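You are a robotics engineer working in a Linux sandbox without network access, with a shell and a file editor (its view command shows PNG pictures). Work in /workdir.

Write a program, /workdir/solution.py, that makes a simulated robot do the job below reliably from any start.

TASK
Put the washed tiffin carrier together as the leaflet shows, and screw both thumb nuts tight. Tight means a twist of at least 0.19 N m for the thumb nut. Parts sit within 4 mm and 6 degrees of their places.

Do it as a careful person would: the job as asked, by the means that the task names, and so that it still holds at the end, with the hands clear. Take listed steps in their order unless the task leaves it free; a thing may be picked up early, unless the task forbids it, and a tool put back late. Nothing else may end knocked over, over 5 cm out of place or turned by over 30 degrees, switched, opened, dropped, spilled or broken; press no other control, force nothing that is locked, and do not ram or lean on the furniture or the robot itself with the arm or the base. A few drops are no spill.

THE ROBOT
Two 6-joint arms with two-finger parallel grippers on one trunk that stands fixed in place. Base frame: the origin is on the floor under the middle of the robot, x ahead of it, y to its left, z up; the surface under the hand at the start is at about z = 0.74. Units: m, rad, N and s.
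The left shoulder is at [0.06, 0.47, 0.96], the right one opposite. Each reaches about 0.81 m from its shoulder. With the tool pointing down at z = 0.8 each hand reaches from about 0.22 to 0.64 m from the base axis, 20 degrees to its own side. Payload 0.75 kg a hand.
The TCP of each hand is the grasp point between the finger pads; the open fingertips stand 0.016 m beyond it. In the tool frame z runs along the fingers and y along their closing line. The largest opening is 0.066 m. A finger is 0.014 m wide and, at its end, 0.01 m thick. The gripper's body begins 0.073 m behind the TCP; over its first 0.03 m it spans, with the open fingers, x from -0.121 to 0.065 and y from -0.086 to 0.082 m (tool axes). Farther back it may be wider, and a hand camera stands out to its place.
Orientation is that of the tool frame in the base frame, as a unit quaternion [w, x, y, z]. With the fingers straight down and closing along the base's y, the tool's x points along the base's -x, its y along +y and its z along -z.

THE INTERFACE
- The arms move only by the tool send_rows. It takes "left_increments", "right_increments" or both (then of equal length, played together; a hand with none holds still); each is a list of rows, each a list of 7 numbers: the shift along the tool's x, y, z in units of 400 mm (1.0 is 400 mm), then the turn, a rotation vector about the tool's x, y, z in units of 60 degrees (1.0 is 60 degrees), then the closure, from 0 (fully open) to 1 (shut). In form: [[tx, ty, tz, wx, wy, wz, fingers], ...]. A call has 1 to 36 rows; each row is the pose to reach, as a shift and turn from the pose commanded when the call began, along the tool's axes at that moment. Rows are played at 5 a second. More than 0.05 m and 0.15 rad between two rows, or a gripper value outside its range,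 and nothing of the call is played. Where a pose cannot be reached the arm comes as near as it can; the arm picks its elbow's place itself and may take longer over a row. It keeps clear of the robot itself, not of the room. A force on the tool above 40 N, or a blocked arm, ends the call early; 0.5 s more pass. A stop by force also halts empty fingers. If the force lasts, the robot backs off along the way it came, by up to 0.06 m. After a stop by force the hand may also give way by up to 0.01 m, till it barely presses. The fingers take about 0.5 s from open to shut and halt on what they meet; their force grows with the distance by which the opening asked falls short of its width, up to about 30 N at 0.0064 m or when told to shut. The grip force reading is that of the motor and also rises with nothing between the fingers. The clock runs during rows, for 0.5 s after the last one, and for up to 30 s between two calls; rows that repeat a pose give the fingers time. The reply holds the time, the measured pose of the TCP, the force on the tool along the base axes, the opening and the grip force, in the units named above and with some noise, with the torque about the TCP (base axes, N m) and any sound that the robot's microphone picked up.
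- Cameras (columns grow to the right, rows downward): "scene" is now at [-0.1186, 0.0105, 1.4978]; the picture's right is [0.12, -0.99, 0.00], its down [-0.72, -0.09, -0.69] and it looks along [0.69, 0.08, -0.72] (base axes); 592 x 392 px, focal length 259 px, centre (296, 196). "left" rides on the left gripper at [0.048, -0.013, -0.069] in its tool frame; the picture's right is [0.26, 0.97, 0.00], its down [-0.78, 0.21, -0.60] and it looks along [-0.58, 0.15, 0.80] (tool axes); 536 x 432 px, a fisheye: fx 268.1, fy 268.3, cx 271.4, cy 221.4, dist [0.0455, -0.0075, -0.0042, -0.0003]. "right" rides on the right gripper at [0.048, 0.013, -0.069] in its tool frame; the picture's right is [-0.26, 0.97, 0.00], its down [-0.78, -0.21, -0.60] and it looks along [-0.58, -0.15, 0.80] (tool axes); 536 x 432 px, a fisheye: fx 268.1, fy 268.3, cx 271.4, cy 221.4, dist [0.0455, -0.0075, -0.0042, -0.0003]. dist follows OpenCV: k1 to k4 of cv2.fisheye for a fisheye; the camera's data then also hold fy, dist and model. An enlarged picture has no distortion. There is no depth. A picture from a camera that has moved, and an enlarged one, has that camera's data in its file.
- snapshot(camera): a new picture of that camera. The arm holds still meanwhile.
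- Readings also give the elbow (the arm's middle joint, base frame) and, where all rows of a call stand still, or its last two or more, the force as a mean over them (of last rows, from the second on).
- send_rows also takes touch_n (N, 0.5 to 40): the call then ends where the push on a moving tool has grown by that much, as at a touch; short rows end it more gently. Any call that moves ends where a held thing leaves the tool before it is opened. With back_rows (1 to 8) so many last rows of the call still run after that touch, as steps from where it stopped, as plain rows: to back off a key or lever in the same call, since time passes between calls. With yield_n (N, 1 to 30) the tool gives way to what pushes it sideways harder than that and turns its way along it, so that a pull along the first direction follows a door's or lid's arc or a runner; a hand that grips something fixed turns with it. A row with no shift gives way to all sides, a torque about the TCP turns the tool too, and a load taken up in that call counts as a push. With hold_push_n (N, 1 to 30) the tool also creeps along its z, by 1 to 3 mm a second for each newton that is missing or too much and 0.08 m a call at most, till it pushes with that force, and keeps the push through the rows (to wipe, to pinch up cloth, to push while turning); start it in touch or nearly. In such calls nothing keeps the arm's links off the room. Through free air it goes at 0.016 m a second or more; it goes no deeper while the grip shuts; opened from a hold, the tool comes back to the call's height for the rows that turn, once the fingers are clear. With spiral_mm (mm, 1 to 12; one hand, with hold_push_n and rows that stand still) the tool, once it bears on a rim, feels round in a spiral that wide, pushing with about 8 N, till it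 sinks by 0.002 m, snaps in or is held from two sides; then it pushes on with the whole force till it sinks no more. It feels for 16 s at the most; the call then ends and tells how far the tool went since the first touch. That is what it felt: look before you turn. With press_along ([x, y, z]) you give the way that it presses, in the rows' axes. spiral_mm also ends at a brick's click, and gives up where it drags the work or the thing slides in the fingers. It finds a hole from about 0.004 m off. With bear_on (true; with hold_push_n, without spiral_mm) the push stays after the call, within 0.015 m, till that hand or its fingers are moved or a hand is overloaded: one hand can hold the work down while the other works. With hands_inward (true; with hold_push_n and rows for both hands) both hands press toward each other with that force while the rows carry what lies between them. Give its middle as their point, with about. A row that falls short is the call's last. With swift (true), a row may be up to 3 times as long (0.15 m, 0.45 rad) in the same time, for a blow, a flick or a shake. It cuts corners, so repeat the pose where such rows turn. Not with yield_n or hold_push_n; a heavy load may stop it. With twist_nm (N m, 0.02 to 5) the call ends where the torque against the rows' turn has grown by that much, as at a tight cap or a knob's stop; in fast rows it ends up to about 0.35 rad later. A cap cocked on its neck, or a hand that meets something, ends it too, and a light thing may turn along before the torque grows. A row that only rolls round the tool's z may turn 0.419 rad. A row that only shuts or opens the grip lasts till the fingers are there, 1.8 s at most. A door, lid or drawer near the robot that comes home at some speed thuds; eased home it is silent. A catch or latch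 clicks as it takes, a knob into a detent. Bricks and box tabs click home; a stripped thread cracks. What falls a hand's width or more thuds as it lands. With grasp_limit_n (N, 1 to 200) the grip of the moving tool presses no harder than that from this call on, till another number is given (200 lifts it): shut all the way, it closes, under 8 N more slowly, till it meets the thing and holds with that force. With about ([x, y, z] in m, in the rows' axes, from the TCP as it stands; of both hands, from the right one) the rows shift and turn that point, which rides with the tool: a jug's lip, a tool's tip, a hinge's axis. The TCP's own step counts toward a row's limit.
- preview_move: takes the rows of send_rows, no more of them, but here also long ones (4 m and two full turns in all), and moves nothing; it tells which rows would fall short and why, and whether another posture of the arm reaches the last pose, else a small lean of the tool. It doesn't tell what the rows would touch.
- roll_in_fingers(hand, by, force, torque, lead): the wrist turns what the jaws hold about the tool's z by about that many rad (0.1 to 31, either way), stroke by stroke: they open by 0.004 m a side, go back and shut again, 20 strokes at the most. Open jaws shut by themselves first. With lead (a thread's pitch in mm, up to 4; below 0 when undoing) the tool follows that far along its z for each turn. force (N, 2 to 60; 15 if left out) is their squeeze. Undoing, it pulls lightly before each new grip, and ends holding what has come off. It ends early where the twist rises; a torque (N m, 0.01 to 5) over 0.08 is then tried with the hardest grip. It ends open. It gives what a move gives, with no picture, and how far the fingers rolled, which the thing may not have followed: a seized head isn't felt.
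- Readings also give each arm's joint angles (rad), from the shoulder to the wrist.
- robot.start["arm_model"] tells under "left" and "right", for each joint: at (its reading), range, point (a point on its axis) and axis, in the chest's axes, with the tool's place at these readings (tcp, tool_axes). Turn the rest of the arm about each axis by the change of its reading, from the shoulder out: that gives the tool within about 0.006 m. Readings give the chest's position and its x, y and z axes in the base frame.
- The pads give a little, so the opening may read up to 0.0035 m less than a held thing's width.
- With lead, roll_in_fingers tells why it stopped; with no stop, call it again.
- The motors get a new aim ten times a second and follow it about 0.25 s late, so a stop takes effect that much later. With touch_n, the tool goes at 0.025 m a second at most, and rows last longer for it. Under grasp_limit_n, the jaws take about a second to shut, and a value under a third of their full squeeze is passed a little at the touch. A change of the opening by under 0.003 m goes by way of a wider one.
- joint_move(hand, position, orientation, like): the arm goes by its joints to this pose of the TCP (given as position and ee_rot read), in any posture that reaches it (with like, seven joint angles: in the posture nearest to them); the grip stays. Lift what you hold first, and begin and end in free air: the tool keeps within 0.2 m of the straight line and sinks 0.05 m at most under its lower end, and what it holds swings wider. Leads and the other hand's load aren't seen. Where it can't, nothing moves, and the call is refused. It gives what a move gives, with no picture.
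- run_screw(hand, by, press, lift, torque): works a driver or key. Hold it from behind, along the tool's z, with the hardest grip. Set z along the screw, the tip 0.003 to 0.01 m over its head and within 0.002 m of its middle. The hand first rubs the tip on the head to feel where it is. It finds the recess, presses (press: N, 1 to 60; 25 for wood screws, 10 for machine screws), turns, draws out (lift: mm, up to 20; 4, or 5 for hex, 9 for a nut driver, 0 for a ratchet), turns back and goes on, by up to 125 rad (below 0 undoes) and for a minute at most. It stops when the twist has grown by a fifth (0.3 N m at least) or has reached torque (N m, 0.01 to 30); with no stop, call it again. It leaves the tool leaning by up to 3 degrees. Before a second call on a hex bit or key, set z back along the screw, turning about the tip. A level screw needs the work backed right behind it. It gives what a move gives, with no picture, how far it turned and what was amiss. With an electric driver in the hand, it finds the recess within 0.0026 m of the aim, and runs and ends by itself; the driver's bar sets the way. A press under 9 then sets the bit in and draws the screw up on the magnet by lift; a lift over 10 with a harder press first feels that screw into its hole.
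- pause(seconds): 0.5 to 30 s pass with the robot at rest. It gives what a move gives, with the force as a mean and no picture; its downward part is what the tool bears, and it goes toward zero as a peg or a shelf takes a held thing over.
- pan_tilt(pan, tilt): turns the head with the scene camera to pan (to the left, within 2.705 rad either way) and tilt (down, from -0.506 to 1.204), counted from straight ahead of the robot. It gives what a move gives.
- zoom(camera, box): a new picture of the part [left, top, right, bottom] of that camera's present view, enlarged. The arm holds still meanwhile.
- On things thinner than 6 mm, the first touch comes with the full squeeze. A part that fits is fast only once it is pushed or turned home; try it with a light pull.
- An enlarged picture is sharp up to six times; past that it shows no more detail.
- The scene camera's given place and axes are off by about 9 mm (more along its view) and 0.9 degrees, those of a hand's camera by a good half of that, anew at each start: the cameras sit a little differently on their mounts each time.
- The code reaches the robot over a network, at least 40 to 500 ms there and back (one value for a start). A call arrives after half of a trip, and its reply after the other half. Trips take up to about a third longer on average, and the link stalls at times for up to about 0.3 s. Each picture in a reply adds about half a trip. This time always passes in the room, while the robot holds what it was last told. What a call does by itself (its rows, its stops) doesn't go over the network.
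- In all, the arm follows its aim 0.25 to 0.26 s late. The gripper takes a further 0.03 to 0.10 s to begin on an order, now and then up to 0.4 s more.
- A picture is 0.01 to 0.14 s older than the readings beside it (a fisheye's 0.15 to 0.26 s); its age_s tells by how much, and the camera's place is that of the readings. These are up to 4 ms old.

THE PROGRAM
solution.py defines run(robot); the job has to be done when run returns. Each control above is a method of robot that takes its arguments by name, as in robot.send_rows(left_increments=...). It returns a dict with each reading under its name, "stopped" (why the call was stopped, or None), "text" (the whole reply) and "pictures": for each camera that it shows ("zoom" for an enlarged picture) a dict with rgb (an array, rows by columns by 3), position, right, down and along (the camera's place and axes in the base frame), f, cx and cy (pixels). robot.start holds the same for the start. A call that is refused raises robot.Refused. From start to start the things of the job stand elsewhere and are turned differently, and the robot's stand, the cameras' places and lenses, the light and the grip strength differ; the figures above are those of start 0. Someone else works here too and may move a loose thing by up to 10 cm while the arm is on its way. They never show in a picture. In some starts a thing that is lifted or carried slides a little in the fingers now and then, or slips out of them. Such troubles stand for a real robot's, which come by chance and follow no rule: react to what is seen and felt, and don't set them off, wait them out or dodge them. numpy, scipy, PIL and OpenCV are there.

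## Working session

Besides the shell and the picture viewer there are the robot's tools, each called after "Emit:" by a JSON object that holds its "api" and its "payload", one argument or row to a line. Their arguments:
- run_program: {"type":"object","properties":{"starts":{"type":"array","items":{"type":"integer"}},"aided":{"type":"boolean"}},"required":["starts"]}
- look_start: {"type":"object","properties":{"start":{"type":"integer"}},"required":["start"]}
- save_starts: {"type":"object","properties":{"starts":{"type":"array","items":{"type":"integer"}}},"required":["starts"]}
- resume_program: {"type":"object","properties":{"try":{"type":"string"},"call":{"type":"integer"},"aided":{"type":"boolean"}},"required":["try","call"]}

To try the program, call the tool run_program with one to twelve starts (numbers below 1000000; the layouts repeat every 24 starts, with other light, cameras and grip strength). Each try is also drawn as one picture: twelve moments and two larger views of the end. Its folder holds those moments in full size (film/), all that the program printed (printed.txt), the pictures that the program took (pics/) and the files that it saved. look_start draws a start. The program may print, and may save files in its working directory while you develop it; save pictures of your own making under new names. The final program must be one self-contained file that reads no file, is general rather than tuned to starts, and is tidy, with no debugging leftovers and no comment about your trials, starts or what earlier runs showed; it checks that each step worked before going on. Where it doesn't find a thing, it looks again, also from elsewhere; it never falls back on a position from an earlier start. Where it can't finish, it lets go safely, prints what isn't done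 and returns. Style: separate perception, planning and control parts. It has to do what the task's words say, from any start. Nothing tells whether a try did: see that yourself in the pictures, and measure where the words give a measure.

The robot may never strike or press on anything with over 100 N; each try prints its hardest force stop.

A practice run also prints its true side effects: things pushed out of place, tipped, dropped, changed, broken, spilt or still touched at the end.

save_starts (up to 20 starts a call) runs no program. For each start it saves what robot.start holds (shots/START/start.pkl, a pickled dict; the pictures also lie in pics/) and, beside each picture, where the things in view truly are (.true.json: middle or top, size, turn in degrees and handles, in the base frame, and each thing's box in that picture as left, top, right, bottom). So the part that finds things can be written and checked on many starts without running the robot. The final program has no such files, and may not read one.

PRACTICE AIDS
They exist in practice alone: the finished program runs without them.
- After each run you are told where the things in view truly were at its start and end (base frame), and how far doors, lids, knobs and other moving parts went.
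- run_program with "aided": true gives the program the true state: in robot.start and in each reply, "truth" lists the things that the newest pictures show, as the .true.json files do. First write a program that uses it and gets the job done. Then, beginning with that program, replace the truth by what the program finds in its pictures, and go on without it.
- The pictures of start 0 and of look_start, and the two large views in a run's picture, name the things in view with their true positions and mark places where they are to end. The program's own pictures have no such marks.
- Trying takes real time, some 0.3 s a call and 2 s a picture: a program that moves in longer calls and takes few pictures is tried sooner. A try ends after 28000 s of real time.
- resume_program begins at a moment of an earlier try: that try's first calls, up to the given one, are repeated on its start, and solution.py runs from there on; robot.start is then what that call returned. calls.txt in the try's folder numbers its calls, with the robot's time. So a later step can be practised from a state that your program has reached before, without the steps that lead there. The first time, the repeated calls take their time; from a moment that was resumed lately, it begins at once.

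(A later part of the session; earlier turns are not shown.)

```bash
cd /workdir/dev; cat p2_vision.py
```

```text
from p1_geometry import *  #DEV
from functools import cached_property, lru_cache
from scipy.spatial import ConvexHull

# ======================================================================================
# Perception 1: edge models of rigid things, fitted to any number of pictures at once.
# ======================================================================================


class Shape:
    """The edges that a thing shows and the solids with which it hides things, in its own frame.

    An edge sample has a point, a tangent, a direction to one of its sides, a weight, and a
    shade: +1 if the picture gets brighter toward that side, -1 if darker, 0 if either may be.
    """

    def __init__(self, spacing=1.0 * MM, mesh=7 * MM):
        self.spacing, self.mesh = spacing, mesh
        self.samples = np.zeros((0, 11))
        self.limbs, self.walls, self.discs, self.hulls = [], [], [], []
        self.facets = np.zeros((0, 3, 3))

    @staticmethod
    def _rows(points, tangents, sides, shade, weight):
        n = len(points)
        return np.c_[points, np.broadcast_to(tangents, (n, 3)), np.broadcast_to(sides, (n, 3)),
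                     np.full(n, shade), np.full(n, weight)]

    def _line(self, a, b, side, shade, weight):
        a, b = np.asarray(a, float), np.asarray(b, float)
        n = max(2, int(norm(b - a) / self.spacing))
        return self._rows(a + np.outer((np.arange(n) + 0.5) / n, b - a), unit(b - a), side, shade, weight)

    def line(self, a, b, side=EZ, shade=0, weight=1.0):
        self.samples = np.r_[self.samples, self._line(a, b, side, shade, weight)]

    def path(self, corners, weight=1.0):
        for a, b in zip(corners, corners[1:]):
            self.line(a, b, weight=weight)

    def circle(self, centre, radius, shade=0, weight=1.0, arc=(0, 2 * np.pi), side=None):
        n = max(16, int(radius * (arc[1] - arc[0]) / self.spacing))
        angle = arc[0] + (np.arange(n) + 0.5) / n * (arc[1] - arc[0])
        out = np.c_[np.cos(angle), np.sin(angle), np.zeros(n)]
        rows = self._rows(centre + radius * out, np.cross(EZ, out), out if side is None else side, shade, weight)
        self.samples = np.r_[self.samples, rows]

    def limb(self, a, b, radius, shade=0, weight=1.0):
        """The two outlines of a round bar, which depend on where it is seen from."""
        self.limbs.append((np.asarray(a, float), np.asarray(b, float), radius, shade, weight))

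    def cylinder(self, centre, radius, low, high, lid=True):
        self.walls.append((np.asarray(centre, float), radius, low, high))
        self.discs += [(np.asarray(centre, float), radius, z) for z in ((low, high) if lid else (low,))]

    def hull(self, corners):
        hull = ConvexHull(corners)
        self.hulls.append(np.unique(hull.equations.round(7), axis=0))
        self.facets = np.r_[self.facets, hull.points[hull.simplices]]

    def box(self, low, high):
        self.hull([(x, y, z) for x in (low[0], high[0]) for y in (low[1], high[1]) for z in (low[2], high[2])])

    @cached_property
    def skin(self):
        """Points spread over the surfaces of the solids."""
        points = []
        for facet in self.facets:
            n = int(np.ptp(facet, axis=0).max() / self.mesh) + 1
            u, v = np.mgrid[:n + 1, :n + 1].reshape(2, -1)
            points.append((np.c_[u, v, n - u - v][u + v <= n] / n) @ facet)
        steps = lambda low, high: np.linspace(low, high, int((high - low) / self.mesh) + 2)
        rings = [(centre, radius, z) for centre, radius, low, high in self.walls for z in steps(low, high)]
        rings += [(centre, r, z) for centre, radius, z in self.discs for r in steps(0, radius)[::2]]
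        for centre, radius, z in rings:
            angle = np.linspace(0, 2 * np.pi, int(2 * np.pi * radius / self.mesh) + 4)
            points.append(np.c_[centre + radius * np.c_[np.cos(angle), np.sin(angle)], np.full(len(angle), z)])
        points = np.concatenate(points)
        return points[np.unique(np.round(points / (0.6 * self.mesh)), axis=0, return_index=True)[1]]

    @cached_property
    def corners(self):
        return np.unique(self.facets.reshape(-1, 3), axis=0)

    @cached_property
    def radius(self):
        return float(np.linalg.norm(self.skin, axis=1).max())

    def distance(self, points):
        """How far the nearest of the points stays outside the solids; never more than the true distance."""
        gaps = [(points @ planes[:, :3].T + planes[:, 3]).max(1) for planes in self.hulls]
        gaps += [np.maximum(np.linalg.norm(points[:, :2] - centre, axis=1) - radius,
                            np.maximum(low - points[:, 2], points[:, 2] - high))
                 for centre, radius, low, high in self.walls]
        return float(np.min(gaps, initial=np.inf))

    def edges(self, eye):
        rows = [self.samples]
        for a, b, radius, shade, weight in self.limbs:
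            axis = unit(b - a)
            toward = eye - a - axis * ((eye - a) @ axis)
            sine = min(radius / norm(toward), 0.99)
            for sign in (1, -1):
                out = unit(toward) * sine + sign * np.cross(axis, unit(toward)) * np.sqrt(1 - sine ** 2)
                rows.append(self._line(a + radius * out, b + radius * out, out, shade, weight))
        return np.concatenate(rows)

    def hides(self, eye, points):
        """Which of the points lie behind a solid as seen from the eye."""
        ray = points - eye
        end = 1 - 0.8 * MM / np.linalg.norm(ray, axis=1)
        hidden = np.zeros(len(points), bool)
        with np.errstate(divide="ignore", invalid="ignore"):
            for centre, radius, low, high in self.walls:
                start = eye[:2] - centre
                a, b = (ray[:, :2] ** 2).sum(1), ray[:, :2] @ start
                root = np.sqrt(b * b - a * (start @ start - radius ** 2))
                for t in ((-b - root) / a, (-b + root) / a):
                    z = eye[2] + t * ray[:, 2]
                    hidden |= (t > 0) & (t < end) & (z > low) & (z < high)
            for centre, radius, z in self.discs:
                t = (z - eye[2]) / ray[:, 2]
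                spot = eye[:2] - centre + t[:, None] * ray[:, :2]
                hidden |= (t > 0) & (t < end) & ((spot ** 2).sum(1) < radius ** 2)
            for planes in self.hulls:
                slope = ray @ planes[:, :3].T
                t = -(planes[:, :3] @ eye + planes[:, 3]) / slope
                enter = np.where(slope < 0, t, 0).max(1).clip(0)
                leave = np.where(slope >= 0, t, 1).min(1)
                hidden |= enter < np.minimum(leave, end)
        return hidden


class Node:
    """Something with a pose to be estimated: a camera, or a thing with a shape."""

    def __init__(self, place, shape=None):
        self.pose, self.shape = place, shape


class Rider:
    """A shape that moves with a node."""

    def __init__(self, carrier, offset, shape):
        self.carrier, self.offset, self.shape = carrier, offset, shape

    @property
    def pose(self):
        return self.carrier.pose @ self.offset


class View:
    """One picture with its lens, and the node that stands for its camera."""

    def __init__(self, picture, camera=None):
        self.rgb = np.asarray(picture["rgb"])
        self.given = pose(picture["position"], orthonormal(np.c_[picture["right"], picture["down"], picture["along"]]))
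        self.camera = camera or Node(self.given)
        self.focal = np.array([picture["f"], picture.get("fy", picture["f"])])
        self.centre = np.array([picture["cx"], picture["cy"]]) - 0.5
        self.fisheye = np.asarray(picture["dist"], float) if picture.get("model") == "fisheye" else None
        self.size = np.array(self.rgb.shape[1::-1])
        self.image = cv2.GaussianBlur(self.rgb.astype(np.float32), (0, 0), 0.7)
        self.screens = []       # what hides things in this picture alone
        self._maps = {}

    @property
    def eye(self):
        return self.camera.pose[:3, 3]

    def pixels(self, local):
        """Picture places of points that are given in the camera's frame."""
        if self.fisheye is None:
            return self.centre + self.focal * local[..., :2] / np.maximum(local[..., 2:], 1e-4)
        radius = np.linalg.norm(local[..., :2], axis=-1, keepdims=True) + 1e-9
        angle = np.minimum(np.arctan2(radius, local[..., 2:]), 1.4)
        bent = angle * np.polyval(np.r_[self.fisheye[::-1], 1], angle ** 2)
        return self.centre + self.focal * local[..., :2] * bent / radius

    def project(self, points):
        return self.pixels(apply(inverse(self.camera.pose), points))

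    def rays(self, pixels):
        flat = (np.asarray(pixels, float) - self.centre) / self.focal
        if self.fisheye is not None:
            bent = np.linalg.norm(flat, axis=-1, keepdims=True) + 1e-9
            angle = bent
            for _ in range(6):
                angle = bent / np.polyval(np.r_[self.fisheye[::-1], 1], angle ** 2)
            flat = flat / bent * np.tan(np.minimum(angle, 1.5))
        return unit(np.concatenate([flat, np.ones(flat.shape[:-1] + (1,))], -1)) @ self.camera.pose[:3, :3].T

    def on_level(self, pixels, height):
        rays = self.rays(pixels)
        return self.eye + rays * ((height - self.eye[2]) / np.minimum(rays[..., 2:], -1e-3))

    def contains(self, pixels, margin=3):
        inside = ((pixels > margin) & (pixels < self.size - 1 - margin)).all(-1)
        if self.fisheye is not None:
            inside &= np.linalg.norm((pixels - self.centre) / self.focal, axis=-1) < 1.08
        return inside

    def scale(self, point):
        """Pixels per metre at that point."""
        return self.focal[0] / norm(point - self.eye)

    def colours(self, pixels):
        grid = np.asarray(pixels, np.float32)
        flat = grid.reshape(-1, grid.shape[-2], 2)
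        found = cv2.remap(self.image, flat, None, cv2.INTER_LINEAR, borderMode=cv2.BORDER_REPLICATE)
        return found.reshape(grid.shape[:-1] + (3,))

    def edge_maps(self, slack):
        """How well each pixel bears out an edge within slack pixels: [shade known, direction, row, column]."""
        slack = int(round(slack))
        if slack not in self._maps:
            smooth = cv2.GaussianBlur(self.image, (0, 0), 0.7)
            gx, gy = (cv2.Sobel(smooth, cv2.CV_32F, *order) / 8 for order in ((1, 0), (0, 1)))
            xx, xy, yy = (gx * gx).sum(2), (gx * gy).sum(2), (gy * gy).sum(2)
            gx, gy, total = gx.sum(2), gy.sum(2), xx + yy + 1e-3
            strength = 255 * total / (total + EDGE_FLOOR ** 2)
            disc = cv2.getStructuringElement(cv2.MORPH_ELLIPSE, (2 * slack + 1,) * 2)
            widened = lambda m: cv2.GaussianBlur(cv2.dilate(m, disc), (0, 0), 0.5 + 0.5 * slack)
            maps = np.zeros((2, DIRECTIONS) + total.shape, np.uint8)
            for k in range(DIRECTIONS // 2):
                c, s = (np.float32(v) for v in heading(2 * np.pi * k / DIRECTIONS)[:2])
                along = (strength * ((c * c * xx + 2 * c * s * xy + s * s * yy) / total) ** 8).astype(np.uint8)
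                rising = c * gx + s * gy > 0
                maps[0, k] = maps[0, k + DIRECTIONS // 2] = widened(along)
                maps[1, k], maps[1, k + DIRECTIONS // 2] = widened(along * rising), widened(along * ~rising)
            maps[:, :, [0, -1]] = maps[:, :, :, [0, -1]] = UNSEEN
            self._maps = {slack: maps}
        return self._maps[slack]

    def window(self, pixels, margin):
        """The corners of the part of the picture that holds the pixels."""
        return np.clip([pixels.min(0) - margin, pixels.max(0) + margin], 0, self.size).astype(int)

    def busy(self, point, radius, slack):
        """Whether edges that run crosswise to each other show near the point."""
        (left, top), (right, bottom) = self.window(self.project(point[None]), radius * self.scale(point))
        strongest = self.edge_maps(slack)[0, :, top:bottom, left:right].max((1, 2), initial=0)
        return np.minimum(strongest, np.roll(strongest, DIRECTIONS // 4)).max() > 2 * UNSEEN

    def blank(self, thing, slack):
        """Takes what the thing covers out of the edge maps."""
        (left, top), (right, bottom) = self.window(self.project(apply(thing.pose, thing.shape.skin)), 12)
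        if right - left < 2 or bottom - top < 2:
            return
        probes = np.mgrid[top:bottom:2, left:right:2][::-1].transpose(1, 2, 0)
        back = inverse(thing.pose)
        far = apply(back, self.eye + 3 * self.rays(probes).reshape(-1, 3))
        covered = thing.shape.hides(apply(back, self.eye), far).reshape(probes.shape[:2]).astype(np.uint8)
        covered = cv2.dilate(cv2.resize(covered, (right - left, bottom - top)), np.ones((2 * slack + 5,) * 2))
        self.edge_maps(slack)[:, :, top:bottom, left:right][:, :, covered > 0] = UNSEEN


EDGE_FLOOR = 5.0        # colour change per pixel at which an edge counts by half
DIRECTIONS = 24
INDEPENDENT = 60        # samples of one outline beyond this many tell little that is new
UNSEEN = 50             # what a place counts in the edge maps, out of 255, where it cannot be seen


class Outline:
    """The edge samples of one thing that one view should show, and the picture's edges near them."""

    def __init__(self, view, thing, screens, gap=3.0, margin=3):
        self.view, self.thing = view, thing
        rows = thing.shape.edges(apply(inverse(thing.pose), view.eye))
        pixels = view.project(apply(thing.pose, rows[:, :3]))
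        travelled = np.cumsum(np.r_[0, np.linalg.norm(np.diff(pixels, axis=0), axis=1).clip(0, gap)])
        rows = rows[view.contains(pixels, margin) & (np.diff(np.floor(travelled / gap + 1e-6), prepend=-1) > 0)]
        world = apply(thing.pose, rows[:, :3])
        hidden = np.zeros(len(rows), bool)
        for screen in {thing, *screens, *(view.screens if margin > 0 else ())} if len(rows) else ():
            back = inverse(screen.pose)
            hidden |= screen.shape.hides(apply(back, view.eye), apply(back, world))
        self.rows = rows[~hidden]
        self.weight = self.rows[:, 10]
        self.pixels, self.normals, self.shade = self.seen_at(inverse(view.camera.pose) @ thing.pose)

    def __len__(self):
        return len(self.rows)

    def seen_at(self, relative):
        """Pixels, edge normals and expected shading for one or many poses of the thing in the camera's frame."""
        turn = np.swapaxes(relative[..., :3, :3], -1, -2)
        points = self.rows[:, :3] @ turn + relative[..., None, :3, 3]
        pixels = self.view.pixels(points)
        along, aside = (self.view.pixels(points + 1e-4 * self.rows[:, k:k + 3] @ turn) - pixels for k in (3, 6))
        normals = unit(along[..., ::-1] * [1, -1])
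        return pixels, normals, self.rows[:, 9] * np.sign((aside * normals).sum(-1))

    def _cells(self, pixels, normals, shade):
        """Where the samples are to be looked up in the flattened edge maps."""
        angle = np.arctan2(normals[..., 1], normals[..., 0]) + np.pi * (shade < 0)
        layer = np.round(angle / (2 * np.pi) * DIRECTIONS).astype(int) % DIRECTIONS + DIRECTIONS * (shade != 0)
        u, v = np.moveaxis(np.round(pixels).astype(int), -1, 0)
        return (layer * self.view.size[1] + v) * self.view.size[0] + u

    def _agreement(self, cells, slack):
        share = self.weight / (255 * self.weight.sum() + 1e-9)
        return self.view.edge_maps(slack).take(cells, mode="clip") @ share.astype(np.float32)

    def scores(self, relatives, slack):
        """The share of the outline that the picture bears out, for each of the poses."""
        scores = []
        for chunk in np.array_split(relatives, 1 + len(relatives) * len(self) // 100000):
            pixels, normals, shade = self.seen_at(chunk)
            scores.append(self._agreement(self._cells(pixels.clip(0, self.view.size - 1), normals, shade), slack))
        return np.concatenate(scores)

    def slid(self, shifts, slack):
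        """The same for shifts of the whole outline across the picture."""
        shifts = np.round(shifts).astype(int) @ (1, self.view.size[0])
        return self._agreement(self._cells(self.pixels, self.normals, self.shade) + shifts[:, None], slack)

    def search(self, reach):
        """Notes the edges that cross each sample's normal within reach pixels."""
        steps = np.arange(-np.ceil(reach) - 2, np.ceil(reach) + 2.1, 0.5)
        across = self.pixels[:, None] + steps[:, None] * self.normals[:, None]
        aside = self.normals[:, None, ::-1] * [1, -1]
        profile = sum(self.view.colours(across + k * aside) for k in (-1.2, 0, 1.2)) / 3
        change = profile[:, 2:] - profile[:, :-2]
        slope = np.linalg.norm(change, axis=2)
        left, middle, right = slope[:, :-2], slope[:, 1:-1], slope[:, 2:]
        peak = (middle >= left) & (middle > right) & (change[:, 1:-1].sum(2) * self.shade[:, None] >= 0)
        self.offsets = steps[2:-2] + 0.25 * (left - right) / np.minimum(left - 2 * middle + right, -1e-6) * peak
        best = (middle * peak).max(1, keepdims=True)
        self.strength = peak * middle ** 2 / (middle ** 2 + EDGE_FLOOR ** 2 + 0.1 * best ** 2)

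    def pulls(self, blur):
        """Per sample: the way to the likeliest edge in pixels, the belief in it, and its change with the point."""
        back = inverse(self.view.camera.pose)
        world = apply(self.thing.pose, self.rows[:, :3])
        local = apply(back, world)
        pixels = self.view.pixels(local)
        gap = self.offsets - ((pixels - self.pixels) * self.normals).sum(1)[:, None]
        likely = self.strength * np.exp(-0.5 * (gap / blur) ** 2)
        total = likely.sum(1)
        gradient = np.stack([((self.view.pixels(local + 1e-5 * axis) - pixels) * self.normals).sum(1) / 1e-5
                             for axis in back[:3, :3].T], 1)
        return (likely * gap).sum(1) / (total + 1e-9), total / (total + 0.15), gradient, world

    def support(self, blur=1.2):
        """The share of the outline that has an edge of the picture right on it."""
        if not len(self):
            return 0.0
        self.search(3 * blur)
        return float(self.pulls(blur)[1] @ self.weight / self.weight.sum())


def spread(shift, turn):
    """The stiffness of a belief that a pose is right within these deviations (per axis or for all)."""
    return np.diag(1 / np.r_[np.broadcast_to(shift, 3), np.broadcast_to(turn, 3)] ** 2)


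def adjust(views, things, beliefs, screens=(), reaches=(8, 4, 2), before=None):
    """Moves the nodes in beliefs, {node: stiffness}, till the things' edges lie on those of the pictures.

    The beliefs are about the present poses, or about those given in before. Returns each node's covariance.
    """
    slots = {node: slice(6 * i, 6 * i + 6) for i, node in enumerate(beliefs)}
    before = {node: (before or {}).get(node, node.pose) for node in beliefs}
    for reach in reaches:
        outlines = [Outline(view, thing, [*things, *screens]) for view in views for thing in things
                    if thing in slots or view.camera in slots]
        outlines = [outline for outline in outlines if len(outline)]
        for outline in outlines:
            outline.search(reach * 1.5)
        for blur in np.maximum(reach * np.array([0.6, 0.5, 0.4, 0.33, 0.33]), 0.8):
            normal, pull = np.zeros((6 * len(slots),) * 2), np.zeros(6 * len(slots))
            for node, slot in slots.items():
                normal[slot, slot] = beliefs[node]
                pull[slot] = beliefs[node] @ difference(before[node], node.pose)
            for outline in outlines:
                gap, belief, gradient, world = outline.pulls(blur)
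                jacobian = np.zeros((len(gap), len(pull)))
                for node, sign in ((outline.thing, 1), (outline.view.camera, -1)):
                    if node in slots:
                        jacobian[:, slots[node]] = sign * np.c_[gradient, np.cross(world - node.pose[:3, 3], gradient)]
                noise = blur ** 2 + (0.4 * MM) ** 2 * (gradient ** 2).sum(1)
                weight = outline.weight * belief
                weighted = jacobian.T * (weight / noise / (1 + weight.sum() / INDEPENDENT))
                normal += weighted @ jacobian
                pull += weighted @ gap
            step = np.linalg.solve(normal, pull)
            for node, slot in slots.items():
                node.pose = nudged(node.pose, step[slot])
    covariance = np.linalg.inv(normal)
    return {node: covariance[slot, slot] for node, slot in slots.items()}


def grid(*axes):
    """All steps that combine the given values along the six axes of a nudge."""
    return np.stack(np.meshgrid(*[np.atleast_1d(a).astype(float) for a in axes], indexing="ij"), -1).reshape(-1, 6)


def span(half, step):
    return np.arange(-int(half / step), int(half / step) + 1) * step


def best_step(views, things, node, steps, slack, screens=(), penalty=0.0):
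    """Moves the node, a thing or a camera, by the step that fits the pictures best; returns that score."""
    places = nudged(node.pose, steps)
    total, weight = np.zeros(len(steps)), 1e-9
    for view in views:
        for thing in things:
            outline = Outline(view, thing, [*things, *screens], gap=max(6.0, 2.5 * slack))
            if len(outline):
                relative = (inverse(view.camera.pose) @ places if thing is node else inverse(places) @ thing.pose)
                total += outline.scores(relative, slack) * outline.weight.sum()
                weight += outline.weight.sum()
    best = np.argmax(total / weight - penalty)
    node.pose = places[best]
    return float(total[best] / weight)


def likeliest_step(views, things, node, covariance, screens=()):
    """Moves the node to the best of many poses drawn from its belief, first coarsely and then finely."""
    start, root = node.pose, np.linalg.cholesky(covariance)
    draws = np.r_[np.zeros((1, 6)), np.random.default_rng(0).normal(size=(1200, 6))] @ root.T
    for width, slack in ((1.4, 6), (0.4, 3)):
        off = np.linalg.solve(root, (difference(node.pose, start) + width * draws).T)
        best_step(views, things, node, width * draws, slack, screens, penalty=0.002 * (off ** 2).sum(0))
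```

```bash
cd /workdir/dev; cat p3_parts.py p4_linkage.py p6_scene.py
```

```text
from p2_vision import *  #DEV

# ======================================================================================
# Perception 2: the shapes of the carrier's parts, of the furniture and of the hands.
# A part's frame lies in the middle of its underside, with x through its two holes.
# ======================================================================================

ROD_X, ROD_TOP, BASE_TOP = 74.1 * MM, 181 * MM, 5 * MM
RIM_TOP, LUG_LOW, TIN_PITCH = 54.3 * MM, 40 * MM, 50 * MM
LID_TOP, KNOB_TOP = 9 * MM, 32 * MM
FOOT_TOP, BAR_Z = 3 * MM, 61.7 * MM
NUT_TOP, NUT_RADIUS = 17 * MM, 12.7 * MM
BOARD_SIZE = np.array([0.36, 0.66, 0.01])
TABLE_TOP, TRUNK_FRONT, TRUNK_TOP = 0.74, 0.15, 0.89
LEAFLET_FACE = np.array([(-0.0965, 0.21, 0.009), (-0.0965, -0.21, 0.009), (0.056, -0.21, 0.265), (0.056, 0.21, 0.265)])
FINGER_TIP, WIDEST = 17 * MM, 66 * MM


def mm(*values):
    return np.array(values, float) * MM


def base_shape():
    shape = Shape()
    shape.circle(EZ * BASE_TOP, 63.9 * MM)
    shape.cylinder((0, 0), 63.4 * MM, 0, 4.7 * MM)
    return shape


def frame_shape():
    shape = base_shape()
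    for k in (1, -1):
        rod = EX * k * ROD_X
        shape.path([mm(k * 64, 11, 5), mm(k * 84, 11, 5), mm(k * 84, -11, 5), mm(k * 64, -11, 5)])
        shape.limb(rod + mm(0, 0, 8), rod + mm(0, 0, 164), 2.65 * MM)
        shape.limb(rod + mm(0, 0, 166), rod + mm(0, 0, 180), 3.0 * MM, weight=3)
        shape.circle(rod + EZ * ROD_TOP, 2.3 * MM, weight=2)
        shape.cylinder(rod[:2], 2.4 * MM, 0, ROD_TOP - 0.5 * MM)
        shape.box(mm(k * 64, -10.6, 0), mm(k * 83.6, 10.6, 4.6))
    return shape


def tin_shape():
    shape = Shape()
    shape.circle(EZ * RIM_TOP, 57.05 * MM, shade=-1)
    shape.circle(EZ * RIM_TOP, 60.85 * MM, shade=1, weight=0.5)
    shape.limb(mm(0, 0, 8), mm(0, 0, 40), 60.25 * MM)
    for z in (19.3, 25.3):
        for k in (1, -1):
            shape.circle(mm(0, 0, z - 1.3 * k), 60.25 * MM, shade=k, weight=0.5, side=EZ)
    shape.cylinder((0, 0), 58.8 * MM, 3 * MM, 53.5 * MM, lid=False)
    for k in (1, -1):
        lug = EX * k * ROD_X + mm(0, 0, 43.9)
        shape.circle(lug, 4.5 * MM, weight=3)
        shape.circle(lug, 9 * MM, weight=3, arc=np.arccos(k) + np.array([-2.4, 2.4]))
        shape.cylinder(lug[:2], 8.6 * MM, LUG_LOW + 2.5 * MM, 43.4 * MM)
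    return shape


def lid_shape():
    shape = Shape()
    shape.circle(EZ * LID_TOP, 61 * MM, shade=-1)
    for z in (18, 30.3):
        shape.circle(mm(0, 0, z), 11.85 * MM, shade=1, weight=2)
    shape.limb(mm(0, 0, 18), mm(0, 0, 30), 11.85 * MM, shade=1, weight=2)
    shape.cylinder((0, 0), 11.4 * MM, LID_TOP, 30 * MM)
    shape.cylinder((0, 0), 60.5 * MM, 5.5 * MM, LID_TOP - 0.4 * MM)
    return shape


def handle_shape():
    shape = Shape()
    for k in (1, -1):
        shape.path([mm(k * 38, 13, 3), mm(k * 86, 13, 3), mm(k * 86, -13, 3), mm(k * 38, -13, 3)])
        shape.circle(EX * k * ROD_X + EZ * FOOT_TOP, 4.05 * MM, weight=2)
        shape.path([mm(k * 36.5, 13, 4), mm(k * 36.5, 13, 72), mm(k * 36.5, -13, 72), mm(k * 36.5, -13, 4)], weight=0.6)
        shape.path([mm(k * 34.2, 13, 4), mm(k * 34.2, 13, 72), mm(k * 34.2, -13, 72), mm(k * 34.2, -13, 4)], weight=0.6)
        shape.box(mm(k * 34.5, -12.7, 0), mm(k * 36.2, 12.7, 71.7))
        shape.box(mm(k * 36.2, -12.7, 0), mm(k * 85.7, 12.7, 2.7))
    shape.limb(mm(-33, 0, 0) + EZ * BAR_Z, mm(33, 0, 0) + EZ * BAR_Z, 7.7 * MM, shade=1, weight=2)
    shape.hull([mm(x, 7.3 * np.cos(a), 7.3 * np.sin(a)) + EZ * BAR_Z for x in (34, -34) for a in np.arange(12) * 30 * DEG])
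    return shape


def nut_shape():
    shape = Shape(spacing=0.6 * MM, mesh=4 * MM)
    for z in (5.5, 16.7):
        shape.circle(mm(0, 0, z), NUT_RADIUS, shade=1)
    shape.limb(mm(0, 0, 6), mm(0, 0, 16), NUT_RADIUS + 0.2 * MM, shade=1)
    shape.circle(EZ * NUT_TOP, 3.3 * MM, shade=1, weight=2)
    shape.circle(mm(0, 0, 0), 3.3 * MM, shade=1)
    shape.circle(mm(0, 0, 0.2), 7.5 * MM, shade=1)
    shape.limb(mm(0, 0, 0.5), mm(0, 0, 5), 7.5 * MM, shade=1)
    shape.cylinder((0, 0), 12.2 * MM, 5.8 * MM, 16.6 * MM)
    shape.cylinder((0, 0), 7.1 * MM, 0.4 * MM, 5.8 * MM)
    return shape


def board_shape():
    """The board's frame lies in the middle of its top."""
    shape = Shape(spacing=3 * MM, mesh=0.1)
    shape.path([BOARD_SIZE * (x, y, 0) / 2 for x, y in ((1, 1), (-1, 1), (-1, -1), (1, -1), (1, 1))])
    shape.box(BOARD_SIZE * (-0.49, -0.49, -1), BOARD_SIZE * (0.49, 0.49, -0.1))
    return shape


def leaflet_shape():
    shape = Shape(spacing=3 * MM, mesh=20 * MM)
    middle = LEAFLET_FACE.mean(0)
    for a, b in zip(LEAFLET_FACE, np.roll(LEAFLET_FACE, 1, 0)):
        shape.line(a, b, side=unit(middle - (a + b) / 2), shade=1)
    inset = LEAFLET_FACE * (1, 0.99, 0.99) + mm(2, 0, 0)
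    shape.hull(np.r_[inset, [mm(x, y, 0) for x in (-94, 96) for y in (208, -208)]])
    return shape


def trunk_shape():
    shape = Shape(mesh=20 * MM)
    shape.box((0.08, -0.56, 0.72), (TRUNK_FRONT, 0.56, TRUNK_TOP))
    return shape


class Kind:
    """A sort of part. Its rests are the poses in which it lies still on a level spot at the origin,
    each with the turn after which it looks the same again (0 if it is round). It is sought by its mark."""

    def __init__(self, name, mass, shape, *rests, mark=None):
        self.name, self.mass, self.shape, self.rests, self.mark = name, mass, shape, rests, mark or shape

    def stances(self, step):
        """The rests at all their turns."""
        return np.concatenate([pose(rotation=rot(np.outer(np.arange(0, period - 1e-6, step) if period else [0], EZ))) @ rest
                               for rest, period in self.rests])


def on_side(angle, height, shift):
    return pose((0, shift, height), rot(EX * angle))


FRAME = Kind("frame", 0.15, frame_shape(), (pose(), np.pi), mark=base_shape())
TIN = Kind("tin", 0.12, tin_shape(), (pose(), np.pi))
LID = Kind("lid", 0.06, lid_shape(), (pose(), 0))
HANDLE = Kind("handle", 0.06, handle_shape(), (pose(), np.pi), (on_side(90 * DEG, 13 * MM, 30 * MM), 2 * np.pi))
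NUT = Kind("nut", 0.01, nut_shape(), (pose(), 0), (on_side(90 * DEG, NUT_RADIUS, 11 * MM), 2 * np.pi))


@lru_cache(None)
def finger_edges(opening_mm):
    """The fingers' outline as the camera on the same hand sees it."""
    shape = Shape()
    tip_out, tip_in, root_out, root_in = mm(6.35, 2, 17.15), mm(-3.4, -0.1, 17.15), mm(14.4, 19.75, -23), mm(-25.2, 6, -43)
    for k in (1, -1):
        on = lambda p: (p + mm(0, opening_mm / 2, 0)) * (1, k, 1)
        shape.line(on(tip_out), on(0.1 * tip_out + 0.9 * root_out), side=k * EY, shade=1)
        shape.line(on(tip_in), on(root_in), side=-k * EY, shade=1)
        shape.line(on(tip_out * (1, 0, 1)), on(tip_in), side=-k * EY, shade=1)
    return shape


@lru_cache(None)
def hand_shape(opening_mm, side, camera=True):
    """The gripper in the tool frame; side is +1 for the left hand and -1 for the right one."""
    shape = Shape(mesh=12 * MM)
    finger = [(7, -0.5, 18), (-4.5, -0.5, 18), (7, 3, 18), (-4.5, 3, 18), (17, 22, -28), (-20, 22, -28),
              (-31, 4, -55), (-31, 30, -55), (22, 4, -50), (22, 28, -50), (-31, 4, -74), (-31, 30, -74), (18, 30, -74)]
    for k in (1, -1):
        shape.hull([mm(x, k * (y + opening_mm / 2), z) for x, y, z in finger])
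    shape.box(mm(-36, -86, -100), mm(26, 86, -73))
    shape.box(mm(-40, -38, -150), mm(34, 38, -100))
    shape.box(mm(-121, -22, -140), mm(-36, 22, -73))
    shape.box(mm(-26, -34, -225), mm(26, 34, -150))
    if camera:
        shape.box(mm(26, -13 * side - 15, -100), mm(66, -13 * side + 15, -64))
    return shape


def link_shape():
    """The upper arm or the forearm, along z from the elbow."""
    shape = Shape(mesh=25 * MM)
    shape.cylinder((0, 0), 0.042, -0.03, 0.32)
    return shape


LINK = link_shape()
from p1_geometry import *  #DEV

# ======================================================================================
# The arm's kinematics, for any number of postures at once.
# ======================================================================================

JOINTS = [0, 1, 3, 4, 5, 6]       # the readings list one more joint, which is fixed


def turns(axis, angles):
    """Rotations about one axis."""
    cross, angles = np.cross(np.eye(3), axis), np.asarray(angles)[..., None, None]
    return np.eye(3) + np.sin(angles) * cross + (1 - np.cos(angles)) * (cross @ cross)


class Linkage:
    """Waist, shoulder, elbow and a spherical wrist. Angles about upright axes count counter-clockwise."""

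    def __init__(self, model, chest):
        points, at = np.array(model["point"])[JOINTS], np.array(model["at"])[JOINTS]
        self.sense = np.ones(6)
        self.sense[[0, 3, 5]] = np.sign(model["axis"][0][2])
        self.range = np.sort(np.array(model["range"])[JOINTS] * self.sense[:, None], 1)
        self.shoulder = points[1] + chest
        upper = points[2] - points[1]
        self.upper, self.fore, self.hand = norm(upper), norm(points[4] - points[2]), norm(model["tcp"] - points[4])
        self.crook = np.arctan2(upper @ heading(at[0] * self.sense[0]), upper[2]) - at[1]

    def chain(self, q):
        """Elbow, wrist, tool pose and the six joint axes."""
        q = np.asarray(q, float)
        waist = turns(EZ, q[..., 0])
        fore = waist @ turns(EY, q[..., 1] + q[..., 2])
        rolled = fore @ turns(EZ, q[..., 3])
        hand = rolled @ turns(EY, q[..., 4]) @ turns(EZ, q[..., 5])
        elbow = self.shoulder + self.upper * (waist @ turns(EY, q[..., 1] + self.crook))[..., 2]
        wrist = elbow + self.fore * fore[..., 2]
        axes = np.stack([waist[..., 2], waist[..., 1], waist[..., 1], fore[..., 2], rolled[..., 1], hand[..., 2]], -2)
        return elbow, wrist, pose(wrist + self.hand * hand[..., 2], hand), axes

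    def tool(self, q):
        return self.chain(q)[2]

    def _motions(self, q, points):
        """How each of the points moves per radian of each joint: [..., point, joint, axis]."""
        elbow, wrist, _, axes = self.chain(q)
        shoulder = np.broadcast_to(self.shoulder, elbow.shape)
        pivots = np.stack([shoulder, shoulder, elbow, wrist, wrist, wrist], -2)
        return np.cross(axes[..., None, :, :], points[..., None, :] - pivots[..., None, :, :]), axes

    def jacobian(self, q):
        """The nudge of the tool per radian of each joint, one column a joint."""
        motions, axes = self._motions(q, self.tool(q)[..., None, :3, 3])
        return np.swapaxes(np.concatenate([motions[..., 0, :, :], axes], -1), -1, -2)

    def weight(self, q, load=0.0):
        """The torque in each joint that holds up the arm and a load (kg) at the tool."""
        elbow, wrist, tool, _ = self.chain(q)
        centres = np.stack([0.3 * self.shoulder + 0.7 * elbow, 0.45 * elbow + 0.55 * wrist,
                            tool[..., :3, :] @ (-0.02, 0, -0.115, 1), tool[..., :3, 3]], -2)
        masses = np.array([0.8, 0.75, 0.7, load])[:, None] * (np.arange(6) < np.array([2, 3, 6, 6])[:, None])
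        return 9.81 * (self._motions(q, centres)[0][..., 2] * masses).sum(-2)

    def joints(self, tool):
        """The elbow-up posture that reaches the pose, or comes nearest to it."""
        wrist = tool[..., :3, 3] - self.hand * tool[..., :3, 2] - self.shoulder
        distance = np.linalg.norm(wrist, axis=-1)
        bend = np.arccos(((distance ** 2 - self.upper ** 2 - self.fore ** 2) / (2 * self.upper * self.fore)).clip(-1, 1))
        lean = np.arccos(wrist[..., 2] / distance) - np.arctan2(self.fore * np.sin(bend), self.upper + self.fore * np.cos(bend))
        waist = np.arctan2(wrist[..., 1], wrist[..., 0])
        rest = np.swapaxes(turns(EZ, waist) @ turns(EY, lean + bend), -1, -2) @ tool[..., :3, :3]
        return np.stack([waist, lean - self.crook, bend + self.crook, np.arctan2(rest[..., 1, 2], rest[..., 0, 2]),
                         np.arccos(rest[..., 2, 2].clip(-1, 1)), np.arctan2(rest[..., 2, 1], -rest[..., 2, 0])], -1)

    def room(self, q):
        """How far a posture is from the joints' limits, the stretched elbow and the straight wrist, in rad."""
        low, high = self.range.T.copy()
        low[[2, 3, 4]], high[3] = (self.crook + 0.25, -1.9, 0.1), 1.9
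        return np.minimum(q - low, high - q).min(-1)
from p3_parts import *  #DEV
from itertools import permutations

# ======================================================================================
# Perception 3: what lies where. The scene camera, set level by the board, gives the frame
# in which everything is placed.
# ======================================================================================


class Part(Node):
    """One part of the carrier; its pose is None until it has been found."""

    def __init__(self, kind):
        super().__init__(None, kind.shape)
        self.kind, self.name, self.colour = kind, kind.name, None
        self.seat, self.seated = None, False        # its place in the frame's axes, and whether it is there


class Scene:
    def __init__(self):
        self.trunk = Node(pose(), trunk_shape())
        self.board, self.leaflet = Node(None, board_shape()), Node(None, leaflet_shape())
        self.frame, self.lid, self.handle = Part(FRAME), Part(LID), Part(HANDLE)
        self.tins, self.nuts = [Part(TIN) for _ in range(3)], [Part(NUT) for _ in range(2)]
        self.parts = [*self.tins, self.lid, self.frame, self.handle, *self.nuts]

    def solids(self, *left_out):
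        return [node for node in (self.trunk, self.leaflet, *self.parts) if node.pose is not None and node not in left_out]

    def board_margin(self, points):
        """How far inside the board's rim the points lie."""
        return (BOARD_SIZE[:2] / 2 - np.abs(apply(inverse(self.board.pose), points)[..., :2])).min(-1)

    def level(self, points, margin=0.0):
        """The height of the board or the table under the points."""
        return TABLE_TOP + BOARD_SIZE[2] * (self.board_margin(points) > -margin)

    def set_order(self, tins):
        """Gives each part its seat, with the tins in this order from the bottom up."""
        self.tins = tins
        for layer, part in enumerate([*tins, self.lid]):
            part.seat = pose(EZ * (BASE_TOP + layer * TIN_PITCH))
        self.handle.seat = shifted(self.lid.seat, EZ * 10 * MM)
        for nut, side in zip(self.nuts, (1, -1)):
            nut.seat = pose((side * ROD_X, 0, ROD_TOP))

    def work_area(self):
        reach = BOARD_SIZE[:2] / 2 + 0.11
        return np.maximum(self.board.pose[:2, 3] - reach, (TRUNK_FRONT, -1)), self.board.pose[:2, 3] + reach

    def follow_frame(self):
        """Puts the seated parts where the frame now stands."""
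        for part in self.parts:
            if part.seated:
                part.pose = self.frame.pose @ part.seat

    def resting_belief(self, part, shift=0.02):
        """A part lies flat, unless it reaches over the board's rim."""
        margins = self.board_margin(apply(part.pose, part.shape.skin))
        if margins.min() > 0 or margins.max() < 0 or self.board_margin(part.pose[:3, 3]) > 0.015:
            return spread((shift, shift, 1 * MM), np.array([1, 1, 20]) * DEG)
        return spread((shift, shift, 5 * MM), np.array([6, 6, 20]) * DEG)

    def overlaps(self, part):
        """Whether the part, as placed, would run through something else."""
        middle = apply(part.pose, part.shape.skin.mean(0))
        return any(clearance(part, other) < -3 * MM or
                   (isinstance(other, Part) and norm((other.pose[:3, 3] - middle)[:2]) < 0.6 * other.shape.radius
                    and other.kind in (TIN, LID, NUT))
                   for other in self.solids(part))


def clearance(a, b):
    """The gap between two things, or some lower bound of it if they are far apart."""
    far = norm(a.pose[:3, 3] - b.pose[:3, 3]) - a.shape.radius - b.shape.radius
    return far if far > 0.03 else a.shape.distance(apply(inverse(a.pose) @ b.pose, b.shape.skin))


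SLACK = 2       # pixels by which an edge may be off in a coarse search


def spots_between(low, high, step):
    counts = np.ceil((np.array(high) - low) / step).astype(int)
    x, y = (low[k] + (np.arange(counts[k]) + 0.5) / counts[k] * (high[k] - low[k]) for k in (0, 1))
    return grid(x, y, 0, 0, 0, 0)[:, :3]


def sweep(view, shape, stances, spots, cell, slack):
    """Slides the shape's outline round each spot in each stance; returns (score, stance, spot), the best first."""
    found, middle = [], shape.skin.mean(0)
    for spot in spots:
        if not view.busy(spot, 0.55 * cell + shape.radius, slack):
            continue
        offsets = grid(*[span(0.55 * cell, slack / view.scale(spot))] * 2, 0, 0, 0, 0)[:, :3]
        centre = spot + EZ * middle[2]
        shifts = view.project(centre + offsets) - view.project(centre)
        for stance in stances:
            thing = Node(shifted(stance, spot), shape)
            outline = Outline(view, thing, (), gap=view.scale(spot) * min(shape.radius / 8, 0.02), margin=-60)
            if len(outline) > 12:
                scores = outline.slid(shifts, slack)
                found.append((scores.max(), stance, spot + offsets[scores.argmax()]))
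    return sorted(found, key=lambda entry: -entry[0])


def support(views, thing, screens):
    """The share of the thing's outlines that the pictures bear out, and how much of them there is to see."""
    outlines = [Outline(view, thing, screens) for view in views]
    seen = sum(len(outline) for outline in outlines)
    return sum(outline.support() * len(outline) for outline in outlines) / max(seen, 1), seen


def settle(scene, views, part, screens, any_turn=True):
    """Fits a part that is known within a centimetre or so; returns how well it fits."""
    scale = min(view.scale(part.pose[:3, 3]) for view in views)
    if any_turn and part.kind in (TIN, FRAME):
        adjust(views, [part], {part: spread((0.01, 0.01, 1e-4), 1e-3)}, screens, reaches=(8 * MM * scale, 3 * MM * scale))
        best_step(views, [part], part, grid(span(2 * MM, 2 * MM), span(2 * MM, 2 * MM), 0, 0, 0, span(90 * DEG, DEG)), 2, screens)
    turns = span(9 * DEG, 1.5 * DEG) if part.kind is HANDLE else 0
    best_step(views, [part], part, grid(span(9 * MM, 1.5 * MM), span(9 * MM, 1.5 * MM), 0, 0, 0, turns), 2, screens)
    adjust(views, [part], {part: scene.resting_belief(part)}, screens, reaches=(5, 3, 2))
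    fit, seen = support(views, part, screens)
    return fit * min(1.0, seen / (0.6 * support(views, part, ())[1] + 1))


def likely_places(scene, view, kind, area, screens, count):
    """Up to count poses, the best first, in which the picture may show a part of this kind."""
    cell = min(0.1, 0.25 * (view.eye[2] - TABLE_TOP))
    spots = spots_between(*area, cell)
    spots[:, 2] = scene.level(spots)
    stances = kind.stances(12 * DEG if kind is HANDLE else 45 * DEG if kind is NUT else np.pi)
    found, tried, fits = sweep(view, kind.mark, stances, spots, cell, SLACK), [], []
    for score, stance, spot in found:
        if score < max(0.3, 0.5 * found[0][0]) or len(fits) == count:
            break
        if any(norm(spot - other) < 0.02 and abs(tilt - tilt_of(stance)) < 0.1 for other, tilt in tried):
            continue
        tried.append((spot, tilt_of(stance)))
        part = Part(kind)
        part.pose = shifted(stance, view.on_level(view.project(spot), scene.level(spot)))
        if not scene.overlaps(part):
            fits.append((settle(scene, [view], part, screens), part.pose))
    print('   likely', kind.name, [(round(f, 2), round(tilt_of(p) / DEG)) for f, p in fits])  #DEV
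    return [place for fit, place in sorted(fits, key=lambda entry: -entry[0]) if fit > 0.4]


def rough_board(view):
    """The board's pose, from where the colour that prevails in front of the robot is densest."""
    step, top = 0.01, TABLE_TOP + BOARD_SIZE[2]
    points = np.stack([*np.mgrid[0.05:0.95:step, -0.7:0.7:step], np.full((90, 140), top)], -1)
    tints = chroma(view.colours(view.project(points)))
    central = tints[(np.abs(points[..., :2] - (0.45, -0.04)) < (0.1, 0.2)).all(-1)]
    alike = np.abs(tints - np.median(central.real) - 1j * np.median(central.imag)) < 0.1
    density = cv2.blur(alike.astype(np.float32), tuple(int(n) for n in BOARD_SIZE[1::-1] / step))
    return pose(points[density > 0.99 * density.max()].mean(0))


def wall_colour(view, tin, screens):
    """The colour of the tin's outside."""
    facing = np.arctan2(*(view.eye - tin.pose[:3, 3])[1::-1])
    points = np.array([tin.pose[:3, 3] + 61 * MM * heading(facing + turn) + EZ * height
                       for turn in span(1.1, 0.05) for height in mm(12, 30, 35, 40)])
    for screen in screens:
        back = inverse(screen.pose)
        points = points[~screen.shape.hides(apply(back, view.eye), apply(back, points))]
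    return np.median(view.colours(view.project(points)), axis=0)


def chroma(colours):
    """Colours as complex numbers: the angle is the hue and the length the saturation."""
    return colours @ np.exp(2j * np.pi / 3 * np.arange(3)) / (colours.max(-1) + 5)


def stacking_order(view, leaflet, tins):
    """The tins from the bottom up, by which colour is drawn right above which on the leaflet."""
    low_left, low_right, _, high_left = apply(leaflet.pose, LEAFLET_FACE)
    up, across = np.mgrid[0.02:0.98:300j, 0.02:0.98:420j][..., None]
    colours = view.colours(view.project(low_left + up * (high_left - low_left) + across * (low_right - low_left)))
    white_balance = 200 / np.median(colours, axis=(0, 1))
    drawn, real = chroma(colours * white_balance), chroma(np.array([tin.colour for tin in tins]) * white_balance)
    misses = np.abs(np.angle(drawn[..., None] / real))
    vivid = (np.abs(drawn) > 0.17) & (misses.min(-1) < 35 * DEG)
    patches = [cv2.erode((vivid & (misses.argmin(-1) == k)).astype(np.uint8), np.ones((2, 5))) for k in range(len(tins))]
    above = lambda low, high: sum(int((patches[low][:-rise] & patches[high][rise:]).sum()) for rise in range(2, 10))
    votes = {order: min(above(*pair) for pair in zip(order, order[1:])) for order in permutations(range(len(tins)))}
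    best, second = sorted(votes, key=votes.get, reverse=True)[:2]
    print('votes', votes[best], votes[second])  #DEV
    return [tins[k] for k in best] if votes[best] > 2 * votes[second] + 20 else None
```

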